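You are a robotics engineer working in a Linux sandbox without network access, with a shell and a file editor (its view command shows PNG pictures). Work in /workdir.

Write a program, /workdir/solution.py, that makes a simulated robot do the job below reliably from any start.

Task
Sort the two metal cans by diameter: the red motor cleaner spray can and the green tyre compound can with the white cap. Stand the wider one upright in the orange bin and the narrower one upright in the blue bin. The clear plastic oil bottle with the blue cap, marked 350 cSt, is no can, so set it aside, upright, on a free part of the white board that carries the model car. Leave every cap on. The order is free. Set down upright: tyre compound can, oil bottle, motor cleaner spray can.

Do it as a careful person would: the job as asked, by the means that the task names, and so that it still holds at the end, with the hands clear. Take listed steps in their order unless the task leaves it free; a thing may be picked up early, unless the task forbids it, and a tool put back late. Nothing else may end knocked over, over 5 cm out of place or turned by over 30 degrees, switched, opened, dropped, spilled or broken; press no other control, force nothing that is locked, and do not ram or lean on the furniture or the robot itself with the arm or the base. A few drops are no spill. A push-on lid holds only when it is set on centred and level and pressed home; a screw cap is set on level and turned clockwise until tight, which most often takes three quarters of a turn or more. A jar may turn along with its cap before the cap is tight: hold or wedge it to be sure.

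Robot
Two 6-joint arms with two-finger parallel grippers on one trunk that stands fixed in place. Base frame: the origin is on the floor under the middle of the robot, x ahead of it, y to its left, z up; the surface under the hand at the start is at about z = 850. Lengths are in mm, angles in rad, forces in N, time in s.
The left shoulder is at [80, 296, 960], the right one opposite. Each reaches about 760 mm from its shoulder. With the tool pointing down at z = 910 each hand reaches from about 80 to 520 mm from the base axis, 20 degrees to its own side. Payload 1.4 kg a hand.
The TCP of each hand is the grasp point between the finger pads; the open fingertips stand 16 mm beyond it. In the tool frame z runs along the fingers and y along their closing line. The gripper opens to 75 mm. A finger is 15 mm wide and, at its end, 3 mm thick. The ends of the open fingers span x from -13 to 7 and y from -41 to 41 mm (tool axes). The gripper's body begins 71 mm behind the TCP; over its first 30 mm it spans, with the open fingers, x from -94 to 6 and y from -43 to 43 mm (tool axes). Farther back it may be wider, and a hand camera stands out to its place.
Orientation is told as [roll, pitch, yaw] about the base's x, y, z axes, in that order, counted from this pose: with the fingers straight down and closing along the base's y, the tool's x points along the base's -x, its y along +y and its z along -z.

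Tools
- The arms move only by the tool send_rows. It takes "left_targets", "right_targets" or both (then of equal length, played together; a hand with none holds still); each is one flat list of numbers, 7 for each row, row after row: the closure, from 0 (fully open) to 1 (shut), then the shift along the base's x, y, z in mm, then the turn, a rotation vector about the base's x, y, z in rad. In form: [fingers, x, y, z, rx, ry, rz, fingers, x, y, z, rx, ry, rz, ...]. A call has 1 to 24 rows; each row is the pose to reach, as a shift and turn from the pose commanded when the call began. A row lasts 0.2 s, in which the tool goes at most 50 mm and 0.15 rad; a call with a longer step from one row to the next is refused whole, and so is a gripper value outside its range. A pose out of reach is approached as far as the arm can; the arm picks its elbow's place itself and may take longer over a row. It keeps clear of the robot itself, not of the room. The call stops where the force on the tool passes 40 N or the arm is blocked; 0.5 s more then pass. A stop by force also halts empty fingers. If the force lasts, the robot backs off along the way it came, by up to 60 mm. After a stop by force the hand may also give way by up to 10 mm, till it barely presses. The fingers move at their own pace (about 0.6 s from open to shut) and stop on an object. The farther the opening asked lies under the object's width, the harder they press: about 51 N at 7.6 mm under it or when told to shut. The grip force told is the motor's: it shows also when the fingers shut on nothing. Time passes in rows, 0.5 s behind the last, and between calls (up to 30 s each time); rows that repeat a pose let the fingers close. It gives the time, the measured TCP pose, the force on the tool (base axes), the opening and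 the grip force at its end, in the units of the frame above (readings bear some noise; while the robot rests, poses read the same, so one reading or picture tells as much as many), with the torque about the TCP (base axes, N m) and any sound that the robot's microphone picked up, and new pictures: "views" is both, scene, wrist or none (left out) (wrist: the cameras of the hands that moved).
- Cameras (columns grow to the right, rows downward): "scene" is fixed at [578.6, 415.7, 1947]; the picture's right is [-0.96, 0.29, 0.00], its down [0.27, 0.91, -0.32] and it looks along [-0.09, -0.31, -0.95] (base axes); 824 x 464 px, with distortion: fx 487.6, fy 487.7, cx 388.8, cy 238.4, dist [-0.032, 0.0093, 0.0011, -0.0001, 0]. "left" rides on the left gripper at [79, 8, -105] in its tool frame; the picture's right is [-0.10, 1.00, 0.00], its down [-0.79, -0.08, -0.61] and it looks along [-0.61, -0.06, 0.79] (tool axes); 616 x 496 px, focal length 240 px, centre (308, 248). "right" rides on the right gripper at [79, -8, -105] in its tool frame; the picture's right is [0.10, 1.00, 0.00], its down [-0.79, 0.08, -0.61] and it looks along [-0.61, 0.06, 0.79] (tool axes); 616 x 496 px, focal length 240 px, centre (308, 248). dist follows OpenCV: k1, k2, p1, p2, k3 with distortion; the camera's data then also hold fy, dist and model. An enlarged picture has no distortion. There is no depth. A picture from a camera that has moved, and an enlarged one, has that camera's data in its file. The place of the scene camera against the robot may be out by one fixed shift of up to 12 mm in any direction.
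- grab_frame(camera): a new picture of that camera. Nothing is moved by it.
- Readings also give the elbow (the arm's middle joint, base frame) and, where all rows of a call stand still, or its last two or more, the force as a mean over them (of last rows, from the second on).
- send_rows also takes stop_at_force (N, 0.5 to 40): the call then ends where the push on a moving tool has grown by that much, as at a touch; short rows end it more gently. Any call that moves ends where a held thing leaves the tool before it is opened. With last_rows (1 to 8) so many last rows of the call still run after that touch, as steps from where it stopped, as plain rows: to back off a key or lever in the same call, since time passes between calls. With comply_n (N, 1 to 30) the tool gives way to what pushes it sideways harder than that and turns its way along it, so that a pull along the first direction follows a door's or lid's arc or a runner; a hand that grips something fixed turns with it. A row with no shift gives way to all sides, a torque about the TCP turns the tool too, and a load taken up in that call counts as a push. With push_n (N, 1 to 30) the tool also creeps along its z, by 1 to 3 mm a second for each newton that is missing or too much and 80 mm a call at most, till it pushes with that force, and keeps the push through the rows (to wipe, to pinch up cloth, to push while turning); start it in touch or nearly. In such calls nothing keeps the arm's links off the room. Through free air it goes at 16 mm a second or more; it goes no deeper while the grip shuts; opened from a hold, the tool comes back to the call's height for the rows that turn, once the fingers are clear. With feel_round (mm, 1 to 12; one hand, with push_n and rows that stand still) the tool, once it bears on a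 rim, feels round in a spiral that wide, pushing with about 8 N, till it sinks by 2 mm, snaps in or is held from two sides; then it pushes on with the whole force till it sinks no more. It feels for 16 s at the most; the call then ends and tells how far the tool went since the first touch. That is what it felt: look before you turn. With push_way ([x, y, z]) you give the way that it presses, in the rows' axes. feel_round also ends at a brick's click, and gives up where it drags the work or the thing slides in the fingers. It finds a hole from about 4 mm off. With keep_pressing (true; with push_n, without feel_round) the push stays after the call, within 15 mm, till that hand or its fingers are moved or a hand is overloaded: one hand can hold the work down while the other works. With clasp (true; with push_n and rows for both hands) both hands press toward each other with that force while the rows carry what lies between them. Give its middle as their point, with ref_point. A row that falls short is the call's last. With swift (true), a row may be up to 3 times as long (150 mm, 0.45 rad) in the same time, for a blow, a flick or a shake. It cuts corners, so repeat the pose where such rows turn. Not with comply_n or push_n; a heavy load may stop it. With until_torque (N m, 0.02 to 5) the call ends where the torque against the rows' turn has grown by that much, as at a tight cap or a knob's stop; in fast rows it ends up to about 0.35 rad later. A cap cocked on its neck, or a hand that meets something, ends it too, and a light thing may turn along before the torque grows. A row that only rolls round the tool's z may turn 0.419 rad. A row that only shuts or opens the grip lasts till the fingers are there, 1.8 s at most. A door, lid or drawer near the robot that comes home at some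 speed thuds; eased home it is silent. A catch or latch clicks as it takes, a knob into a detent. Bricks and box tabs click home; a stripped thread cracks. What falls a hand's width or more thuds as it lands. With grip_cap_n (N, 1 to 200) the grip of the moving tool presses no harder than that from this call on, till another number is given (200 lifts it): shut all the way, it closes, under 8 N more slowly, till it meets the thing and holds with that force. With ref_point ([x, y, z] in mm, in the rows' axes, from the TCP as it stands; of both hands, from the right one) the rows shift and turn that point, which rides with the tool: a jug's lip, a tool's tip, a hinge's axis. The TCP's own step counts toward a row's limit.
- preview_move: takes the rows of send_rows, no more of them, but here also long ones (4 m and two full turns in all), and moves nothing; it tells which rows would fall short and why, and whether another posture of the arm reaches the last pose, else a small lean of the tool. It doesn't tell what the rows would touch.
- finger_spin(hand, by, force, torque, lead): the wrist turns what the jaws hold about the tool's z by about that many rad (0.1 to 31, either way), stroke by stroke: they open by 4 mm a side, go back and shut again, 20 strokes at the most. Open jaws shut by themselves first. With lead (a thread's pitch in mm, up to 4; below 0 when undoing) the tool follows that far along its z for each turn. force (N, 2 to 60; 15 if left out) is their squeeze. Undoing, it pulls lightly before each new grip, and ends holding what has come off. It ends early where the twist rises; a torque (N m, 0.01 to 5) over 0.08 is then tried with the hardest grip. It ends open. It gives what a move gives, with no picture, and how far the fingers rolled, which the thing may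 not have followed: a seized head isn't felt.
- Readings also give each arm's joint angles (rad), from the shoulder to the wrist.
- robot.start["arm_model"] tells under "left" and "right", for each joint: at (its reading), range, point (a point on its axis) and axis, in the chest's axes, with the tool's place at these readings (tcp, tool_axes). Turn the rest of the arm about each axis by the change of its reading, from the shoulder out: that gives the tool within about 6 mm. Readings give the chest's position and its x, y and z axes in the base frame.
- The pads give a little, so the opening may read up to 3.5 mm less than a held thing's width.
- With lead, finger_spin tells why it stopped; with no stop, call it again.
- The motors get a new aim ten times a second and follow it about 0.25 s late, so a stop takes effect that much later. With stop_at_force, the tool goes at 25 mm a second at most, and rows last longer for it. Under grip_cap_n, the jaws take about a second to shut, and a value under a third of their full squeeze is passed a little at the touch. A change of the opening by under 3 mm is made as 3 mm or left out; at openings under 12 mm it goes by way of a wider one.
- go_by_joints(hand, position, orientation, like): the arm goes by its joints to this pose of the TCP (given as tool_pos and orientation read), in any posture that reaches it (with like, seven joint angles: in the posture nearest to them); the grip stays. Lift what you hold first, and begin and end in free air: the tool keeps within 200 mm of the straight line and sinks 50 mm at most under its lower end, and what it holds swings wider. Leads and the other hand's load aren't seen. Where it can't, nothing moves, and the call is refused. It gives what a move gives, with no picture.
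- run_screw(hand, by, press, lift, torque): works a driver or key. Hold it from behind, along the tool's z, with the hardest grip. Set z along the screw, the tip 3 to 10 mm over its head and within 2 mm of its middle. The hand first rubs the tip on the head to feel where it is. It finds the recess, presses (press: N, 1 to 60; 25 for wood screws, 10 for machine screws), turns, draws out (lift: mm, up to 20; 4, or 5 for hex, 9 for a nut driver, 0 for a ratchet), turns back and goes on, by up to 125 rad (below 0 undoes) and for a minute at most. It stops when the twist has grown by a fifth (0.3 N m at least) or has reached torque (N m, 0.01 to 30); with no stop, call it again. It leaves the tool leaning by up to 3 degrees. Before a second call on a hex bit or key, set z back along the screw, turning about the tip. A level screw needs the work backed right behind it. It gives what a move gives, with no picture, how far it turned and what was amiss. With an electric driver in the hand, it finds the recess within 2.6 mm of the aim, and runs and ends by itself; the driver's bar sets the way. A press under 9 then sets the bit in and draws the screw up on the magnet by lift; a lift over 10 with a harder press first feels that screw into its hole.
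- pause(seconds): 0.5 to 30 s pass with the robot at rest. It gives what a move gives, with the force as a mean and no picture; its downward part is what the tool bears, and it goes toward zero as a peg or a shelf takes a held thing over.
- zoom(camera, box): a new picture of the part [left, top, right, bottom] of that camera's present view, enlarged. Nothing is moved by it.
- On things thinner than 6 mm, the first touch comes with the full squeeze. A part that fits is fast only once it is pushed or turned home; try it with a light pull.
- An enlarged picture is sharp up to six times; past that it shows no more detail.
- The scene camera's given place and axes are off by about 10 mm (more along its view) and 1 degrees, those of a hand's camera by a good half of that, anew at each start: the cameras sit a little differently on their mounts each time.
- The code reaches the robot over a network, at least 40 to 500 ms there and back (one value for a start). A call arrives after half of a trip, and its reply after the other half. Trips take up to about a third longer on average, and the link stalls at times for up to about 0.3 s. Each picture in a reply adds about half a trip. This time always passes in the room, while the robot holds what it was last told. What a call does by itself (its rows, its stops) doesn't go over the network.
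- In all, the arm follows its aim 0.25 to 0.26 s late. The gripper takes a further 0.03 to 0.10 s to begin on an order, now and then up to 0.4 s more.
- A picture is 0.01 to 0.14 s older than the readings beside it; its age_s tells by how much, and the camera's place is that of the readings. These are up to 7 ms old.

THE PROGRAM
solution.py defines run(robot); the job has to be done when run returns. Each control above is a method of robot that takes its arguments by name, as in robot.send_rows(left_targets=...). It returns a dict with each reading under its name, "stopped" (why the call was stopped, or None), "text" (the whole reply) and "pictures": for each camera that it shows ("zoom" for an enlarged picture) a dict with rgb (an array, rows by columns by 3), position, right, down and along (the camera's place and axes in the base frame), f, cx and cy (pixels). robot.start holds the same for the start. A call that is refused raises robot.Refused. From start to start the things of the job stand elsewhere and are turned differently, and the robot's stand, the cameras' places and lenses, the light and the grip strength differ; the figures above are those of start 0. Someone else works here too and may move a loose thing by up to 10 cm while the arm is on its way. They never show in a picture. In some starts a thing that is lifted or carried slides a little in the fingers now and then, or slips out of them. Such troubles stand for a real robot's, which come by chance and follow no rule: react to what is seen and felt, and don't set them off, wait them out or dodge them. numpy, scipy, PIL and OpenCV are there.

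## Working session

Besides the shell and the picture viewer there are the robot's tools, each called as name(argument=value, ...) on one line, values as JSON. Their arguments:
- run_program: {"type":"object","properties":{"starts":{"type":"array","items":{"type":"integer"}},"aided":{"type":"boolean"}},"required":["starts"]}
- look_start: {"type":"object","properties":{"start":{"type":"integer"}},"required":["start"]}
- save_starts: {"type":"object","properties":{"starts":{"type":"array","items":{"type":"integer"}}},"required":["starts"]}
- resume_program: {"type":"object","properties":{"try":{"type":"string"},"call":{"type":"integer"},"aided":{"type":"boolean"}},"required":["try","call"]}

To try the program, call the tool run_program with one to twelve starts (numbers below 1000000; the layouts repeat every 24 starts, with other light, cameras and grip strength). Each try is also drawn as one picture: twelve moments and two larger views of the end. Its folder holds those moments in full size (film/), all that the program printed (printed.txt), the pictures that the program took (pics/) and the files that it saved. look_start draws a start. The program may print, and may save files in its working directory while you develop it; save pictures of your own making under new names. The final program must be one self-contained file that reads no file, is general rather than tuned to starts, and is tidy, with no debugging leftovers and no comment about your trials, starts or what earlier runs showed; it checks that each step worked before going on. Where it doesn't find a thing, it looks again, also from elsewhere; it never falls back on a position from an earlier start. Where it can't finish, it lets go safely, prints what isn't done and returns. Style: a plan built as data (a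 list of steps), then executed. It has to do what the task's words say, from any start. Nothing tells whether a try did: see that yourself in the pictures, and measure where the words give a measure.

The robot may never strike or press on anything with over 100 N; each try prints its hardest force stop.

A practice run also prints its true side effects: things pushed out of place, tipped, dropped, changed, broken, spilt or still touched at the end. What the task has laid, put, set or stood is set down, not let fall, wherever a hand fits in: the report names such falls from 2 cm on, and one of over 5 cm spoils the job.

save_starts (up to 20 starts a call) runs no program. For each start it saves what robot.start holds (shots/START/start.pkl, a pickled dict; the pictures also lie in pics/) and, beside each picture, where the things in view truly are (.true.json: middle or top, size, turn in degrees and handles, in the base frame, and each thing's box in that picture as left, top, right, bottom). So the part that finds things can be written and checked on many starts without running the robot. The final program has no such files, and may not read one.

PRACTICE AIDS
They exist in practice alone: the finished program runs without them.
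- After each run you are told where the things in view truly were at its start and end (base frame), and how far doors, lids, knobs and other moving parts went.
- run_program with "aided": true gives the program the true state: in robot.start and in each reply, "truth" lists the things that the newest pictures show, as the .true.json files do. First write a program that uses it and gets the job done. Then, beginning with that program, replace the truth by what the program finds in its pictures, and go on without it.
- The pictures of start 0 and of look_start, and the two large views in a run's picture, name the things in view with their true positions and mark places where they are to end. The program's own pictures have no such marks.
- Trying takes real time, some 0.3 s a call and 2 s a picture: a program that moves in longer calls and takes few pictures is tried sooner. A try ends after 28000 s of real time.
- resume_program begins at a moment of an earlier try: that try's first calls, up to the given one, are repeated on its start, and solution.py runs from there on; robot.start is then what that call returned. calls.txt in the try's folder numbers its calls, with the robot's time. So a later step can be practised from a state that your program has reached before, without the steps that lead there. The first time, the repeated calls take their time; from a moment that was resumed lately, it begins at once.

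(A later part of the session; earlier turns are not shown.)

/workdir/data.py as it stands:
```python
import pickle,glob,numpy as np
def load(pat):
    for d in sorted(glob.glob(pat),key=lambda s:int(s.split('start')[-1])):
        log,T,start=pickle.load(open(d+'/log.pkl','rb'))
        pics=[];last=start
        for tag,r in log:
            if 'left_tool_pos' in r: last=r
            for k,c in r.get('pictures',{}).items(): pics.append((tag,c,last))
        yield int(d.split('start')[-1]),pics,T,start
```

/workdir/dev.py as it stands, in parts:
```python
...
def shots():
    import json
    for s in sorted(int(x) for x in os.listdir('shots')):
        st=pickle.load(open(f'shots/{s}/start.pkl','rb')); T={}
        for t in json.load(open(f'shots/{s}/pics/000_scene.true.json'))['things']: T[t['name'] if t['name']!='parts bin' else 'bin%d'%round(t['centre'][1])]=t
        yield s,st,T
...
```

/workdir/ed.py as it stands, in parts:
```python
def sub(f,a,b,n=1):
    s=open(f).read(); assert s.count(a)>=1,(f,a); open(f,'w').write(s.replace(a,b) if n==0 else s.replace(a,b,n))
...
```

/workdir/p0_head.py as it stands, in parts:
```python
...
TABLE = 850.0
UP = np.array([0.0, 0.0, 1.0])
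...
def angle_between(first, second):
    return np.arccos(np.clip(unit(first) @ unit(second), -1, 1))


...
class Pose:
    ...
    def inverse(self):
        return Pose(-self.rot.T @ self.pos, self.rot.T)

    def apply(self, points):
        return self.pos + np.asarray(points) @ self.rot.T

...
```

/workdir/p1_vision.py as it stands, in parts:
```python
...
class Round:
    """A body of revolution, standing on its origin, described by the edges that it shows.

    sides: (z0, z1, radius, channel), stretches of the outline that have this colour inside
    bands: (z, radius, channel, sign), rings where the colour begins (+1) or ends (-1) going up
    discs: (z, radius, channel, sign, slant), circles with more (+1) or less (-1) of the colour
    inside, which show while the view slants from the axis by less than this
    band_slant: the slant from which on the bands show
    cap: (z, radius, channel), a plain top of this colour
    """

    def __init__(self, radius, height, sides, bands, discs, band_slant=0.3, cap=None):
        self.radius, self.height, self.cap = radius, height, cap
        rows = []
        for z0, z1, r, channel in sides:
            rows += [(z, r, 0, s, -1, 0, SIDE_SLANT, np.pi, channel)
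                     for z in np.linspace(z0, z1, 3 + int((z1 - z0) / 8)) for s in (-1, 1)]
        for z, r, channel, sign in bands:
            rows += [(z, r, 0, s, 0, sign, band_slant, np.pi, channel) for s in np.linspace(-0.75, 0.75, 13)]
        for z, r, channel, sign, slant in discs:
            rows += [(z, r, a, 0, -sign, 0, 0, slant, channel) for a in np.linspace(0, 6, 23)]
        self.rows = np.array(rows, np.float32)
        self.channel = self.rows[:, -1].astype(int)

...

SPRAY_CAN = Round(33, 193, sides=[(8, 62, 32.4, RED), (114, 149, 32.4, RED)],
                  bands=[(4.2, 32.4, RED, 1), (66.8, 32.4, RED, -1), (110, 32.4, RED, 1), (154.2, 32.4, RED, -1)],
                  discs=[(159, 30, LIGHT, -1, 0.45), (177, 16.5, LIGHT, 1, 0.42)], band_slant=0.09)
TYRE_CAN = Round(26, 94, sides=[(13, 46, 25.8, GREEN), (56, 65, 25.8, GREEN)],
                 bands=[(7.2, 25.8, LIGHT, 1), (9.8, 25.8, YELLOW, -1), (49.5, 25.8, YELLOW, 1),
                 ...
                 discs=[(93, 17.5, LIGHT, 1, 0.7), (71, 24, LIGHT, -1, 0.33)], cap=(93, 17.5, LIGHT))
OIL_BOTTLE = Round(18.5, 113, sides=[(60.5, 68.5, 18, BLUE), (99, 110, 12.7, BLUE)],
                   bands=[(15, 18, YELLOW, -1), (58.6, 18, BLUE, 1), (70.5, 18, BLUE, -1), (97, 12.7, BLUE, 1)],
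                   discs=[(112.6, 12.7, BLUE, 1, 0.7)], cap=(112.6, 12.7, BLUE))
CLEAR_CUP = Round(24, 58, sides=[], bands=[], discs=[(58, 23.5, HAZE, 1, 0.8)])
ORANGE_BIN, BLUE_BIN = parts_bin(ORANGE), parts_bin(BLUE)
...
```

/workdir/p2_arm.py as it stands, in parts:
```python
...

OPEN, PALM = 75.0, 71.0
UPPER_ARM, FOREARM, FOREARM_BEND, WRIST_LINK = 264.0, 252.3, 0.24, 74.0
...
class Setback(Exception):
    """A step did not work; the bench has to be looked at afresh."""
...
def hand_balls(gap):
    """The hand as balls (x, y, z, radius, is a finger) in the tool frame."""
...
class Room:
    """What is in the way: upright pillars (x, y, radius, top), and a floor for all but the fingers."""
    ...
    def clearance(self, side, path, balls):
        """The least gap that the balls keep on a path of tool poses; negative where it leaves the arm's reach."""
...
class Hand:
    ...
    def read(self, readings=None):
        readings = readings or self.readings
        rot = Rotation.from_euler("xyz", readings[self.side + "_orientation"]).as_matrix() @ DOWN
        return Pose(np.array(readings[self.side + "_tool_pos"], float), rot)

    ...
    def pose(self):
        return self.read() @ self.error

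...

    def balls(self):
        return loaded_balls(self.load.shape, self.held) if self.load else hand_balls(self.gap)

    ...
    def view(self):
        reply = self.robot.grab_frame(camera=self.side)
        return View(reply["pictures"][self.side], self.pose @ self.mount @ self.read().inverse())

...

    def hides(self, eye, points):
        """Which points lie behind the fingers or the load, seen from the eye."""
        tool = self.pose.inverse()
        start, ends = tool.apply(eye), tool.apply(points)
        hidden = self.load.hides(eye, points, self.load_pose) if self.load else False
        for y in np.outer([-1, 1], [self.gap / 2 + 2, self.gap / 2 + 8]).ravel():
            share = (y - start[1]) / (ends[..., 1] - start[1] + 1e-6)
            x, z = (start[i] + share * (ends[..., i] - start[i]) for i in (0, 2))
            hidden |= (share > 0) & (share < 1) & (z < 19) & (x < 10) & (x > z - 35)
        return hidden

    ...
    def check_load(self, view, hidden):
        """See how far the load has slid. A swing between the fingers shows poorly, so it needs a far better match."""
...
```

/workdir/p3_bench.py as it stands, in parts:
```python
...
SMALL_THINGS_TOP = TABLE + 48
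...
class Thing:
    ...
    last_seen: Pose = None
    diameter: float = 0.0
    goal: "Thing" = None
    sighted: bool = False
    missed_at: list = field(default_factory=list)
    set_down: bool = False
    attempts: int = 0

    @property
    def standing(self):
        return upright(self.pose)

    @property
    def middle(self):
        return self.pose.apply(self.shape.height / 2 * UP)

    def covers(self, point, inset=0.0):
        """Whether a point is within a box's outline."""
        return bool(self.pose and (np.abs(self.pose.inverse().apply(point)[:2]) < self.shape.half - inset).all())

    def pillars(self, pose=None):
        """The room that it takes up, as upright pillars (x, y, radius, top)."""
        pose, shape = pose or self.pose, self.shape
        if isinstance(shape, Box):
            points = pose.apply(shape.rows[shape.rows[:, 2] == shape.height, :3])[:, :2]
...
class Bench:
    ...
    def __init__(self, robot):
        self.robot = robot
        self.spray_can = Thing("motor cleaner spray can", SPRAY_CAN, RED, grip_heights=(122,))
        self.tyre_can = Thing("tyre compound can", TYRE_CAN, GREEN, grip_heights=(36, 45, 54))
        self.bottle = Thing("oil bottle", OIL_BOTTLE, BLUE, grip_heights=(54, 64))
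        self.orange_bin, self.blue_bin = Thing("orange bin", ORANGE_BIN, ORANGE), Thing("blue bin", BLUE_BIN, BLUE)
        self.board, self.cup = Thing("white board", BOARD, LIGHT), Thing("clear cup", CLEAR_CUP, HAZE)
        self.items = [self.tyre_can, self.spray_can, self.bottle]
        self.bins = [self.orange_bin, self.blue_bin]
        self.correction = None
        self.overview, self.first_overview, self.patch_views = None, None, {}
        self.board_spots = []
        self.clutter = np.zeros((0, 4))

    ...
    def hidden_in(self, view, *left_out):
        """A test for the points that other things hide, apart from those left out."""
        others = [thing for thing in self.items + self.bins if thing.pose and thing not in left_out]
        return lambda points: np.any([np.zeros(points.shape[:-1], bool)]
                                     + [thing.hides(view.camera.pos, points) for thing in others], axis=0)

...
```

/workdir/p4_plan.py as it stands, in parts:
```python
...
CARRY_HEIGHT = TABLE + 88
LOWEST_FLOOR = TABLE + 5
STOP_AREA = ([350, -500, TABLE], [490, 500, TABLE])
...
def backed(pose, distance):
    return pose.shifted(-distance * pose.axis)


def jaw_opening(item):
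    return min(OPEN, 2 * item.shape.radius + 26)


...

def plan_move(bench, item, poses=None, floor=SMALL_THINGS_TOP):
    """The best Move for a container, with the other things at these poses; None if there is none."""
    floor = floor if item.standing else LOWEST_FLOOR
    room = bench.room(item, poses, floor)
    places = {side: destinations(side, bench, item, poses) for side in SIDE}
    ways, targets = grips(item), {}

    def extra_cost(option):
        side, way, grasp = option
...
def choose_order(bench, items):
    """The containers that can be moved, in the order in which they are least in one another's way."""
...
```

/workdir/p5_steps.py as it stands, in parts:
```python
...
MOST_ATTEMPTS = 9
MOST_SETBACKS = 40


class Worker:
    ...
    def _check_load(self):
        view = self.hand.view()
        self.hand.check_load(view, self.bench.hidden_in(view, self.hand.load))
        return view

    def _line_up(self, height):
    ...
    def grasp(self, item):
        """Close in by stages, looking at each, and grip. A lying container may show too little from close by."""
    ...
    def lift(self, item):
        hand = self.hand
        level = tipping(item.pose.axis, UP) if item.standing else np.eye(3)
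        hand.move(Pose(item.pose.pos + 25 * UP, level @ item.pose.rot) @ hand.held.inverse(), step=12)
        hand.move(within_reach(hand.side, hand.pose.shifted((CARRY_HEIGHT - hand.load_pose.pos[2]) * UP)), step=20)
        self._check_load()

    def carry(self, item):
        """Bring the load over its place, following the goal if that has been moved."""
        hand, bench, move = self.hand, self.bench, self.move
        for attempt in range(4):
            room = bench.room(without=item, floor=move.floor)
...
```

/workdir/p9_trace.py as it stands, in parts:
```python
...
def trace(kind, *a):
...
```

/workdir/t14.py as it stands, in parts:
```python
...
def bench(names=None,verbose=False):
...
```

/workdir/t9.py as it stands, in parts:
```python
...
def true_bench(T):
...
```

```bash
cd /workdir && python3 -c "
import cv2,numpy as np
a=[cv2.imread('runs/022_start61/'+f) for f in ('fit016_sight.jpg','fit019_sight.jpg','fit020_load.jpg')]
b=[cv2.resize(x[130:650,250:700][::-1,::-1],None,fx=0.9,fy=0.9) for x in a]
cv2.imwrite('v/a.png',np.hstack(b))"; cat runs/022_start61/truth.jsonl | head -1 | python3 -c "
import sys,json
k,t=json.loads(sys.stdin.read())
for x in t: print(x)"; grep -h "^move" runs/0{14,15,22}_start*/trace.txt | grep board | awk '{print $4}' | sort | uniq -c
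```

```text
{'name': 'tyre compound can', 'centre': [527.0, -80.0, 897.0], 'size': [52.0, 52.0, 90.0], 'yaw': -90.0, 'tilt': 4, 'foot_top_z': [850.0, 943.0]}
{'name': 'parts bin', 'centre': [405.0, -169.0, 875.0], 'size': [95.0, 150.0, 50.0], 'yaw': -163.0, 'tilt': 0, 'foot_top_z': [850.0, 900.0]}
{'name': 'damper oil bottle', 'centre': [458.0, 21.0, 905.0], 'size': [37.0, 37.0, 110.0], 'yaw': 113.0, 'tilt': 0, 'foot_top_z': [850.0, 960.0]}
{'name': 'set-up board', 'centre': [808.0, 100.0, 860.0], 'size': [295.0, 419.0, 14.0], 'yaw': -90.0, 'tilt': 0, 'foot_top_z': [853.0, 867.0]}
{'name': 'motor cleaner can', 'centre': [509.0, 158.0, 939.0], 'size': [66.0, 66.0, 178.0], 'yaw': 13.0, 'tilt': 0, 'foot_top_z': [850.0, 1028.0]}
{'name': 'parts bin', 'centre': [444.0, 315.0, 875.0], 'size': [95.0, 150.0, 50.0], 'yaw': 109.0, 'tilt': 0, 'foot_top_z': [850.0, 900.0]}
{'name': 'measuring cup', 'centre': [380.0, 120.0, 879.0], 'size': [48.0, 47.0, 58.0], 'yaw': -90.0, 'tilt': 0, 'foot_top_z': [850.0, 908.0]}
      6 0.7
      1 0.71
      2 0.79
     14 0.8
      3 0.81
```

View /workdir/v/a.png

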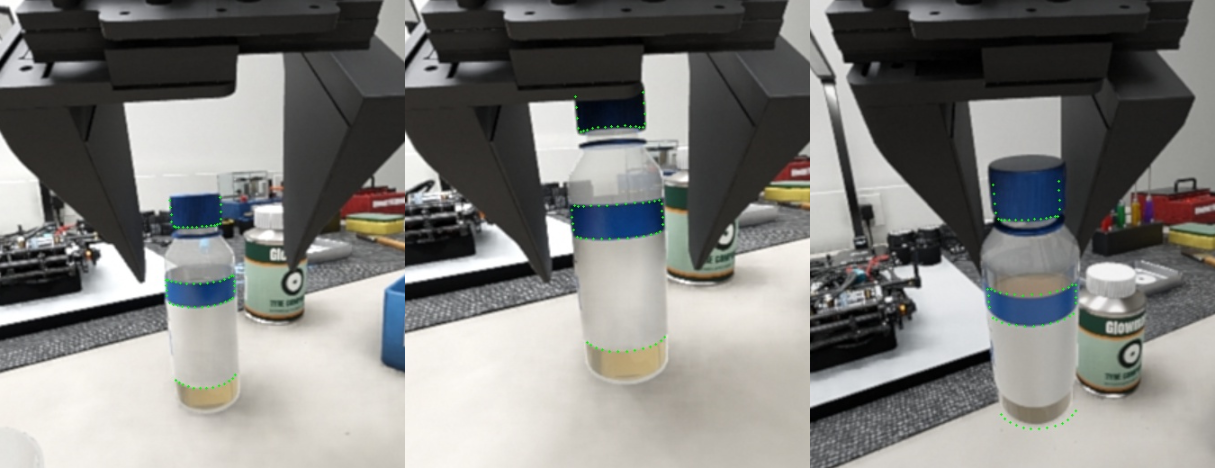

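```bash
cd /workdir && grep -h "^move" runs/0{14,15,22}_start*/trace.txt | grep board | sed -E 's/.*pitch (\S+) grasp \[ *\S+ +\S+ +([0-9.]+) *\].*/\1 \2/' | awk '{printf "%.1f %.0f\n",$1,$2-850}' | sort | uniq -c; cat base.py | head -50; grep -l "plan_move" t*.py; ls shots | tr '\n' ' '
```

```text
      6 0.7 54
      1 0.7 64
      2 0.8 54
     17 0.8 64
import numpy as np, cv2, pickle
from scipy.spatial.transform import Rotation as Rot
DOWN=np.diag([-1.,1.,-1.])
def pose(r,h):
    return np.array(r[h+'_tool_pos'],float), Rot.from_euler('xyz',r[h+'_orientation']).as_matrix()@DOWN
def orient(yaw,pitch,roll=0):
    return Rot.from_euler('z',yaw).as_matrix()@Rot.from_euler('y',-pitch).as_matrix()@DOWN@Rot.from_euler('z',roll).as_matrix()
def project(c,P):
    P=np.atleast_2d(P)-c['position']
    z=P@c['along']; x=P@c['right']/z; y=P@c['down']/z
    if 'dist' in c:
        k1,k2,p1,p2,k3=c['dist']; r=x*x+y*y; s=1+k1*r+k2*r*r+k3*r**3
        x,y=x*s+2*p1*x*y+p2*(r+2*x*x), y*s+p1*(r+2*y*y)+2*p2*x*y
    return np.stack([c['f']*x+c['cx'],c.get('fy',c['f'])*y+c['cy']],-1)
class Bot:
    def __init__(s,robot):
        s.robot=robot; s.r=robot.start; s.grip={'left':0,'right':0}; s.log=[]
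    def keep(s,r,tag=''):
        s.r=r if 'left_tool_pos' in r else s.r; s.log.append((tag,r)); return r
    def move(s,goals,step=35,views='none',**kw):
        d={}
        for h,(p,R) in goals.items():
            p0,R0=pose(s.r,h); d[h]=(np.array(p)-p0, Rot.from_matrix((R0 if R is None else R)@R0.T).as_rotvec())
        n=int(max(1,*[np.ceil(max(np.linalg.norm(a)/step,np.linalg.norm(b)/0.12)) for a,b in d.values()]))
        n=min(n,24)
        rows={h+'_targets':[float(v) for i in range(1,n+1) for v in (s.grip[h],*(a*i/n),*(b*i/n))] for h,(a,b) in d.items()}
        r=s.keep(s.robot.send_rows(**rows,views=views,**kw),'move')
        for h,(p,R) in goals.items():
            p1,R1=pose(r,h)
            print(h,'goal',np.round(p),'err',np.round(p1-p,1),'rot',np.round(np.degrees(Rot.from_matrix(R1@(R1 if R is None else R).T).as_rotvec()),1),'F',r[h+'_force'],'t',r['time'],r['stopped'])
        return r
t17.py
t20.py
t6.py
t9.py
0 1 12 13 14 15 16 17 18 19 2 20 21 22 23 24 25 26 28 29 3 30 31 32 33 4 5 6 7 8 9 
```

```bash
cd /workdir && cat t20.py | head -60; cat dev.py | head -40
```

```text
from t9 import *
for s,st,T in shots():
    if s not in (1,6,15,16,22): continue
    b=true_bench(T); it=b.bottle
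    for hs in ((48,),(56,),(64,)):
        it.grip_heights=hs
        m=plan_move(b,it); room=b.room(it); held=m.grasp.inverse()@it.pose; m.target=plan_target(m.side,it,held,destinations(m.side,b,it),room)[1][0]; tool=m.target@held.inverse(); ab=hover(m.side,m.target,held)
        r2=Room(room.pillars,800)
        print(s,hs,'p%.2f cost %.0f'%(angle_between(m.grasp.axis,-UP),m.cost),'strain %.1f %.1f'%(strain(m.side,m.grasp.pos,m.grasp.rot),strain(m.side,tool.pos,tool.rot)),
          'gap pick %.0f (%.0f) place %.0f (%.0f)'%tuple(r.clearance(m.side,p,hand_balls(g)) for p,g in (([backed(m.grasp,100),m.grasp],63),([ab,tool,backed(tool,80)],51)) for r in (room,r2)), m.target.pos)
import sys,os,pickle,glob
exec(''.join(open('/workdir/'+f).read() for f in ('p0_head.py','p1_vision.py','p2_arm.py','p3_bench.py','p4_plan.py','p5_steps.py'))); trace=lambda *a:None
from mont import mont
from data import load
np.set_printoptions(precision=1,suppress=True,linewidth=200)
def tool(r,h): return Pose(np.array(r[h+'_tool_pos'],float), Rotation.from_euler('xyz',r[h+'_orientation']).as_matrix()@DOWN)
COL=[(0,255,0),(255,255,0),(255,255,0),(0,255,255),(255,0,255),(255,0,0),(0,0,255)]
def draw(view,items,S=3,pad=25,size=None):
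    im=cv2.resize(view.data['rgb'][...,::-1],None,fx=S,fy=S,interpolation=cv2.INTER_CUBIC); al=[]
    for shape,pose in items:
        P,_,_,seen=(x[0] for x in placed_edges(view,shape,pose.pos[None],pose.rot[None]))
        uv=(view.project(P[seen])+0.5)*S-0.5; al.append(uv)
        for q,ch in zip(uv,shape.channel[seen]): cv2.circle(im,tuple(np.round(q*16).astype(int)),20,COL[ch],-1,cv2.LINE_AA,4)
    al=np.vstack(al)
    if pad is None or not len(al): return im
    c=(al.min(0)+al.max(0))/2; w=np.ptp(al,axis=0).max()/2+pad*S
    return cv2.getRectSubPix(im,(int(2*w),int(2*w)),tuple(float(x) for x in c))
def residuals(view,shape,pose,span=3):
    P,N,T,seen=(x[0] for x in placed_edges(view,shape,pose.pos[None],pose.rot[None]))
    px=view.project(P); n=unit(view.project(P+T)-px)[:,::-1]*[1,-1]
    g=((view.project(P+N)-px)*n).sum(1); n*=np.sign(g)[:,None]; g=np.abs(g)+1e-6
    st=np.linspace(-span,span,61); L=px[:,None]+(st[None,:,None]*g[:,None,None])*n[:,None]
    rise=view.sample(shape.channel[:,None],L+1.2*n[:,None])-view.sample(shape.channel[:,None],L-1.2*n[:,None])
    b=rise.argmax(1); s=rise.max(1)/CONTRAST[shape.channel]
    return np.where(seen&(s>0.3),st[b],np.nan), np.where(seen,s,np.nan)
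SH={'motor cleaner can':SPRAY_CAN,'tyre compound can':TYRE_CAN,'damper oil bottle':OIL_BOTTLE}
def mount(c,r,h):
    v=View(c); t=tool(r,h); F=Fingers()
    p=search(v,F,t.pos+grid([-15]*3,[15]*3,3),t.rot,2)[0]
    p,sc=fit(v,F,p,[8]*3+[.01]*3,prior=t)
    return p.inverse()@t
def true_pose(T,n):
    t=T[n]; c=np.array(t['centre'],float)
    if n.startswith('bin'): return Pose(np.r_[c[:2],850],about_z(np.radians(t['yaw'])))
    R=turn([0,-np.radians(t['tilt']),0])
    return Pose(c-R[:,2]*t['size'][2]/2,R)
def shape_of(T,n):
    if n in SH: return SH[n]
    return ORANGE_BIN if n==max((k for k in T if k.startswith('bin')),key=lambda k:T[k]['centre'][1]) else BLUE_BIN
def shots():
```

```bash
cd /workdir && head -30 t9.py; cat > t28.py <<'EOF'
import sys
from t9 import *
import t9, dev
for fl,hs in ((48,(54,64)),(22,(44,54,64))):
  out=[]
  for s,st,T in shots():
    if s>=24: continue
    b=true_bench(T); b.bottle.grip_heights=hs; row=[]
    for it in b.items:
        m=plan_move(b,it,floor=TABLE+fl)
        if m is None: row.append('none'); continue
        room=b.room(it); r2=Room(room.pillars,800)
        row.append('p%.1f h%.0f c%3.0f g%2.0f'%(angle_between(m.grasp.axis,-UP),m.grasp.pos[2]-850,m.cost,r2.clearance(m.side,[backed(m.grasp,100),m.grasp],hand_balls(jaw_opening(it)))))
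    print(fl,s,' | '.join(row),flush=True)
EOF
time python3 t28.py
```

```text
from dev import *
import time
def true_bench(T):
    b=Bench(None)
    bins=sorted([k for k in T if k.startswith('bin')],key=lambda k:-T[k]['centre'][1])
    for t,n in zip(b.items+b.bins,list(SH)+bins): t.pose=true_pose(T,n)
    by=T['set-up board']['centre'][1]; b.board.pose=Pose(np.array([808,by,850.]))
    b.clutter=np.array([(x,by+y,4,CAR_TOP) for x in np.arange(622,920,6) for y in np.arange(-62,63,6) if abs(y)<40 or 630<x<665 or x>700])
    b.cup.pose=Pose(np.array([380,by+20,850.]))
    b.board_spots=[np.array([x,by+y,867.]) for x,y in ((641,105),(641,-105),(632,84),(632,-84),(664,106),(664,-106))]
    b.assign_goals(); return b
if __name__=='__main__':
  for s,st,T in shots():
    if s>23: break
    t0=time.time(); b=true_bench(T); poses={}; out=[]
    for it in choose_order(b,b.items):
        m=plan_move(b,it,poses); poses[it]=m.target
        tool=m.target@(m.grasp.inverse()@it.pose).inverse()
        out.append('%s %s h%.0f p%.2f c%.0f%s'%(it.name[:3],m.side[0],m.grasp.pos[2]-850,angle_between(m.grasp.axis,-UP),m.cost,'' if m.goal else ' STOP'))
    print(s,'%.0fs'%(time.time()-t0),' | '.join(out),flush=True)
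  for sd in SIDE: print(strain(sd,np.array([250.,230*SIDE[sd],1060]),aim(0,.4)), strain(sd,Hand(None,sd,{}).rest.pos,Hand(None,sd,{}).rest.rot))
48 0 p0.5 h36 c  6 g18 | p0.9 h124 c  1 g25 | p0.7 h54 c 18 g25
48 1 p0.5 h36 c  8 g18 | p0.9 h124 c  1 g25 | p0.8 h64 c 29 g21
48 2 p0.5 h36 c  9 g18 | p1.0 h124 c  3 g25 | p0.7 h54 c 25 g14
48 3 p0.5 h36 c  6 g17 | p0.8 h124 c  0 g25 | p0.8 h64 c 30 g14
48 4 p0.5 h36 c 17 g18 | p0.8 h124 c  0 g25 | p0.7 h54 c 19 g21
48 5 p0.5 h36 c 10 g18 | p0.9 h124 c  4 g25 | p0.8 h64 c 24 g25
48 6 p0.8 h54 c 52 g25 | p0.9 h124 c  1 g25 | p0.8 h64 c 32 g25
48 7 p0.5 h38 c 11 g19 | p0.9 h124 c  1 g25 | p0.7 h54 c 33 g15
48 8 p0.5 h36 c 13 g18 | p1.0 h124 c  3 g25 | p0.8 h64 c 32 g25
48 9 p0.5 h36 c 10 g17 | p0.8 h124 c  0 g25 | p0.8 h64 c 32 g25
48 12 p0.6 h38 c 19 g21 | p0.8 h124 c  0 g25 | p0.7 h54 c 20 g19
48 13 p0.7 h45 c 31 g25 | p1.0 h124 c  3 g21 | p0.7 h54 c 20 g25
48 14 p0.5 h36 c  8 g18 | p0.8 h124 c  1 g25 | p0.7 h54 c 19 g21
48 15 p0.5 h36 c  7 g18 | p0.8 h124 c  3 g24 | p0.8 h64 c 43 g 9
48 16 p0.5 h36 c  8 g17 | p0.8 h124 c  1 g25 | p0.8 h64 c 35 g13
48 17 p0.6 h36 c  9 g18 | p1.0 h124 c  3 g25 | p0.7 h54 c 26 g22
48 18 p0.7 h45 c 29 g25 | p0.9 h124 c  2 g25 | p0.8 h64 c 32 g22
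48 19 p0.6 h36 c 14 g19 | p0.8 h124 c  1 g25 | p0.7 h54 c 25 g25
48 20 p0.7 h47 c 28 g25 | p1.0 h124 c  3 g25 | p0.8 h64 c 24 g25
48 21 p0.6 h36 c 17 g17 | p0.9 h124 c  1 g25 | p0.8 h64 c 32 g22
48 22 p0.4 h36 c 20 g10 | p1.0 h124 c  3 g25 | p0.7 h54 c 25 g25
48 23 p0.6 h36 c 21 g18 | p1.0 h124 c  3 g25 | p0.8 h64 c 36 g11
22 0 p0.7 h36 c  5 g19 | p0.9 h124 c  1 g25 | p0.8 h44 c 14 g22
22 1 p0.6 h36 c  8 g19 | p0.9 h124 c  1 g25 | p0.8 h44 c 26 g25
22 2 p0.6 h36 c  7 g19 | p1.0 h124 c  3 g25 | p0.8 h44 c 21 g 9
22 3 p0.5 h36 c  6 g17 | p0.8 h124 c  0 g25 | p0.8 h44 c 32 g22
22 4 p0.7 h36 c 14 g19 | p0.8 h124 c  0 g25 | p0.8 h44 c 16 g21
22 5 p0.7 h36 c  7 g19 | p0.9 h124 c  4 g25 | p0.8 h44 c 20 g19
22 6 p0.8 h36 c 25 g20 | p0.9 h124 c  1 g25 | p0.8 h44 c 36 g21
22 7 p0.6 h38 c 10 g19 | p0.9 h124 c  1 g25 | p0.8 h44 c 18 g19
22 8 p0.7 h36 c 11 g19 | p1.0 h124 c  3 g25 | p0.8 h44 c 34 g20
22 9 p0.5 h36 c 10 g17 | p0.8 h124 c  0 g25 | p0.8 h44 c 33 g25
22 12 p0.8 h38 c 18 g21 | p0.8 h124 c  0 g25 | p0.8 h44 c 17 g22
22 13 p0.8 h45 c 22 g22 | p1.0 h124 c  3 g21 | p0.8 h44 c 12 g25
22 14 p0.5 h36 c  8 g18 | p0.8 h124 c  1 g25 | p0.8 h44 c 17 g21
22 15 p0.6 h36 c  5 g19 | p0.8 h124 c  3 g24 | p0.8 h64 c 53 g 9
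22 16 p0.5 h36 c  8 g17 | p0.8 h124 c  1 g25 | p0.9 h44 c 40 g18
22 17 p0.6 h36 c  5 g18 | p1.0 h124 c  3 g25 | p0.8 h44 c 18 g25
22 18 p0.7 h36 c 10 g19 | p0.9 h124 c  2 g25 | p0.8 h44 c 34 g25
22 19 p0.7 h36 c 10 g19 | p0.8 h124 c  1 g25 | p0.8 h44 c 17 g24
22 20 p0.8 h38 c 14 g21 | p1.0 h124 c  3 g25 | p0.8 h44 c 17 g23
22 21 p0.7 h36 c 11 g19 | p0.9 h124 c  1 g25 | p0.8 h44 c 37 g23
22 22 p0.7 h36 c 19 g 9 | p1.0 h124 c  3 g25 | p0.8 h44 c 18 g17
22 23 p0.7 h36 c 12 g19 | p1.0 h124 c  3 g25 | p0.9 h44 c 28 g10
real	2m11.809s
user	2m11.538s
sys	0m0.309s
```

```bash
cd /workdir && cat > /tmp/e1.py <<'EOF'
from ed import *
sub('p1_vision.py','''    sides: (z0, z1, radius, channel), stretches''','''    shoulder: the height from which on it narrows
    sides: (z0, z1, radius, channel), stretches''')
sub('p1_vision.py','''    def __init__(self, radius, height, sides, bands, discs, band_slant=0.3, cap=None):
        self.radius, self.height, self.cap = radius, height, cap
''','''    def __init__(self, radius, height, shoulder, sides, bands, discs, band_slant=0.3, cap=None):
        self.radius, self.height, self.shoulder, self.cap = radius, height, shoulder, cap
''')
sub('p1_vision.py','Round(33, 193, sides','Round(33, 193, 160, sides')
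sub('p1_vision.py','Round(26, 94, sides','Round(26, 94, 71, sides')
sub('p1_vision.py','Round(18.5, 113, sides','Round(18.5, 113, 81, sides')
sub('p1_vision.py','Round(24, 58, sides','Round(24, 58, 58, sides')
sub('p2_arm.py','''    def balls(self):
''','''    @property
    def hold(self):
        """How far below its shoulder the fingers still reach along the load."""
        (x, _, z), (dx, _, dz) = self.held.pos, self.held.axis
        lowest = max((x - FINGER_EDGE) / max(-dx, 0.1), (z - FINGER_END) / max(-dz, 0.1))
        return self.load.shape.shoulder - lowest

    def balls(self):
''')
sub('p2_arm.py','OPEN, PALM = 75.0, 71.0','OPEN, PALM, FINGER_EDGE, FINGER_END = 75.0, 71.0, 7.0, 16.0')
sub('p2_arm.py','''        """Which points lie behind the fingers or the load, seen from the eye."""''','''        """Which points lie behind the palm, the fingers or the load, seen from the eye."""''')
sub('p2_arm.py','''        hidden = self.load.hides(eye, points, self.load_pose) if self.load else False
''','''        hidden = self.behind_palm(eye, points)
        if self.load:
            hidden |= self.load.hides(eye, points, self.load_pose)
''')
sub('p2_arm.py','''    def hides(self, eye, points):
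''','''    def behind_palm(self, eye, points):
        tool = self.pose.inverse()
        start, ends = tool.apply(eye), tool.apply(points)
        share = (start[0] - FINGER_EDGE) / np.maximum(start[0] - ends[..., 0], 1e-6)
        return (share < 1) & (start[2] + share * (ends[..., 2] - start[2]) < 6 - PALM)

    def hides(self, eye, points):
''')
sub('p5_steps.py','''        view = self.hand.view()
        self.hand.check_load(view, self.bench.hidden_in(view, self.hand.load))
        return view
''','''        hand, view = self.hand, self.hand.view()
        behind_others = self.bench.hidden_in(view, hand.load)
        hand.check_load(view, lambda points: behind_others(points) | hand.behind_palm(view.camera.pos, points))
        return view
''')
sub('p5_steps.py','''step=20)
        self._check_load()

    def carry''','''step=20)
        self._check_load()
        trace("hold", hand.hold)
        if item.standing and hand.hold < LEAST_HOLD:
            raise Setback(f"the {item.name} has slid too far in the fingers to be carried")

    def carry''')
sub('p5_steps.py','MOST_SETBACKS = 40\n','MOST_SETBACKS = 40\nLEAST_HOLD = 11.0\n')
sub('p3_bench.py','grip_heights=(54, 64)','grip_heights=(44, 54, 64)')
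sub('p4_plan.py','LOWEST_FLOOR = TABLE + 5','WORKING_FLOOR, LOWEST_FLOOR = TABLE + 30, TABLE + 5')
sub('p4_plan.py','def plan_move(bench, item, poses=None, floor=SMALL_THINGS_TOP)','def plan_move(bench, item, poses=None, floor=WORKING_FLOOR)')
EOF
PYTHONPATH=. python3 /tmp/e1.py && ./mk.sh && cat > t28.py <<'EOF'
from t9 import *
for s,st,T in shots():
    if s>=24: continue
    b=true_bench(T); row=[]; poses={}
    for it in choose_order(b,b.items):
        m=plan_move(b,it,poses); r2=Room(b.room(it,poses).pillars,800); poses[it]=m.target
        tool=m.target@(m.grasp.inverse()@it.pose).inverse()
        row.append('%s p%.1f h%.0f c%3.0f g%2.0f'%(it.name[:3],angle_between(m.grasp.axis,-UP),m.grasp.pos[2]-850,m.cost,r2.clearance(m.side,[backed(m.grasp,100),m.grasp],hand_balls(jaw_opening(it)))))
    print(s,' | '.join(row),flush=True)
EOF
time python3 t28.py
```

```text
0 tyr p0.7 h36 c  6 g19 | mot p0.9 h124 c  1 g25 | oil p0.7 h44 c 15 g24
1 tyr p0.6 h36 c  8 g19 | mot p0.9 h124 c  1 g25 | oil p0.7 h44 c 14 g25
2 tyr p0.6 h36 c  7 g19 | mot p1.0 h124 c  3 g25 | oil p0.8 h44 c 17 g19
3 tyr p0.5 h36 c  6 g17 | mot p0.8 h124 c  0 g25 | oil p0.8 h44 c 22 g12
4 tyr p0.7 h36 c 14 g19 | oil p0.7 h44 c 18 g25 | mot p0.8 h124 c  0 g25
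5 tyr p0.7 h36 c  7 g19 | oil p0.8 h44 c 16 g13 | mot p1.0 h124 c  3 g25
6 mot p0.9 h124 c  1 g25 | tyr p0.8 h45 c 30 g18 | oil p0.8 h44 c 22 g15
7 mot p0.9 h124 c  1 g25 | tyr p0.6 h38 c 11 g17 | oil p0.7 h44 c 16 g25
8 mot p1.0 h124 c  3 g25 | oil p0.8 h44 c 21 g20 | tyr p0.6 h36 c 11 g19
9 mot p0.8 h124 c  0 g25 | oil p0.8 h44 c 21 g25 | tyr p0.6 h36 c 10 g19
12 tyr p0.6 h38 c 19 g21 | mot p0.8 h124 c  0 g25 | oil p0.7 h44 c 19 g25
13 tyr p0.7 h36 c 23 g19 | oil p0.8 h44 c 16 g25 | mot p1.0 h124 c  3 g25
14 mot p0.8 h124 c  1 g25 | oil p0.7 h44 c 18 g25 | tyr p0.6 h36 c  7 g18
15 mot p0.8 h124 c  3 g24 | oil p0.8 h44 c 20 g22 | tyr p0.6 h36 c  5 g19
16 tyr p0.5 h36 c  8 g17 | mot p0.8 h124 c  1 g25 | oil p0.8 h44 c 27 g16
17 tyr p0.6 h36 c  5 g18 | mot p1.0 h124 c  3 g25 | oil p0.8 h44 c 16 g25
18 mot p0.9 h124 c  2 g25 | tyr p0.7 h36 c 10 g19 | oil p0.8 h44 c 20 g14
19 tyr p0.7 h36 c 10 g19 | mot p0.8 h124 c  1 g25 | oil p0.7 h44 c 14 g25
20 tyr p0.8 h38 c 18 g21 | mot p1.0 h124 c  3 g25 | oil p0.8 h44 c 15 g23
21 mot p0.9 h124 c  1 g25 | tyr p0.7 h36 c 10 g19 | oil p0.8 h44 c 23 g17
22 oil p0.8 h44 c 21 g17 | tyr p0.6 h36 c  9 g19 | mot p1.0 h124 c  3 g25
23 tyr p0.7 h36 c 12 g19 | mot p1.0 h124 c  3 g25 | oil p0.8 h44 c 20 g17
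real	3m54.018s
user	3m53.641s
sys	0m0.464s
```

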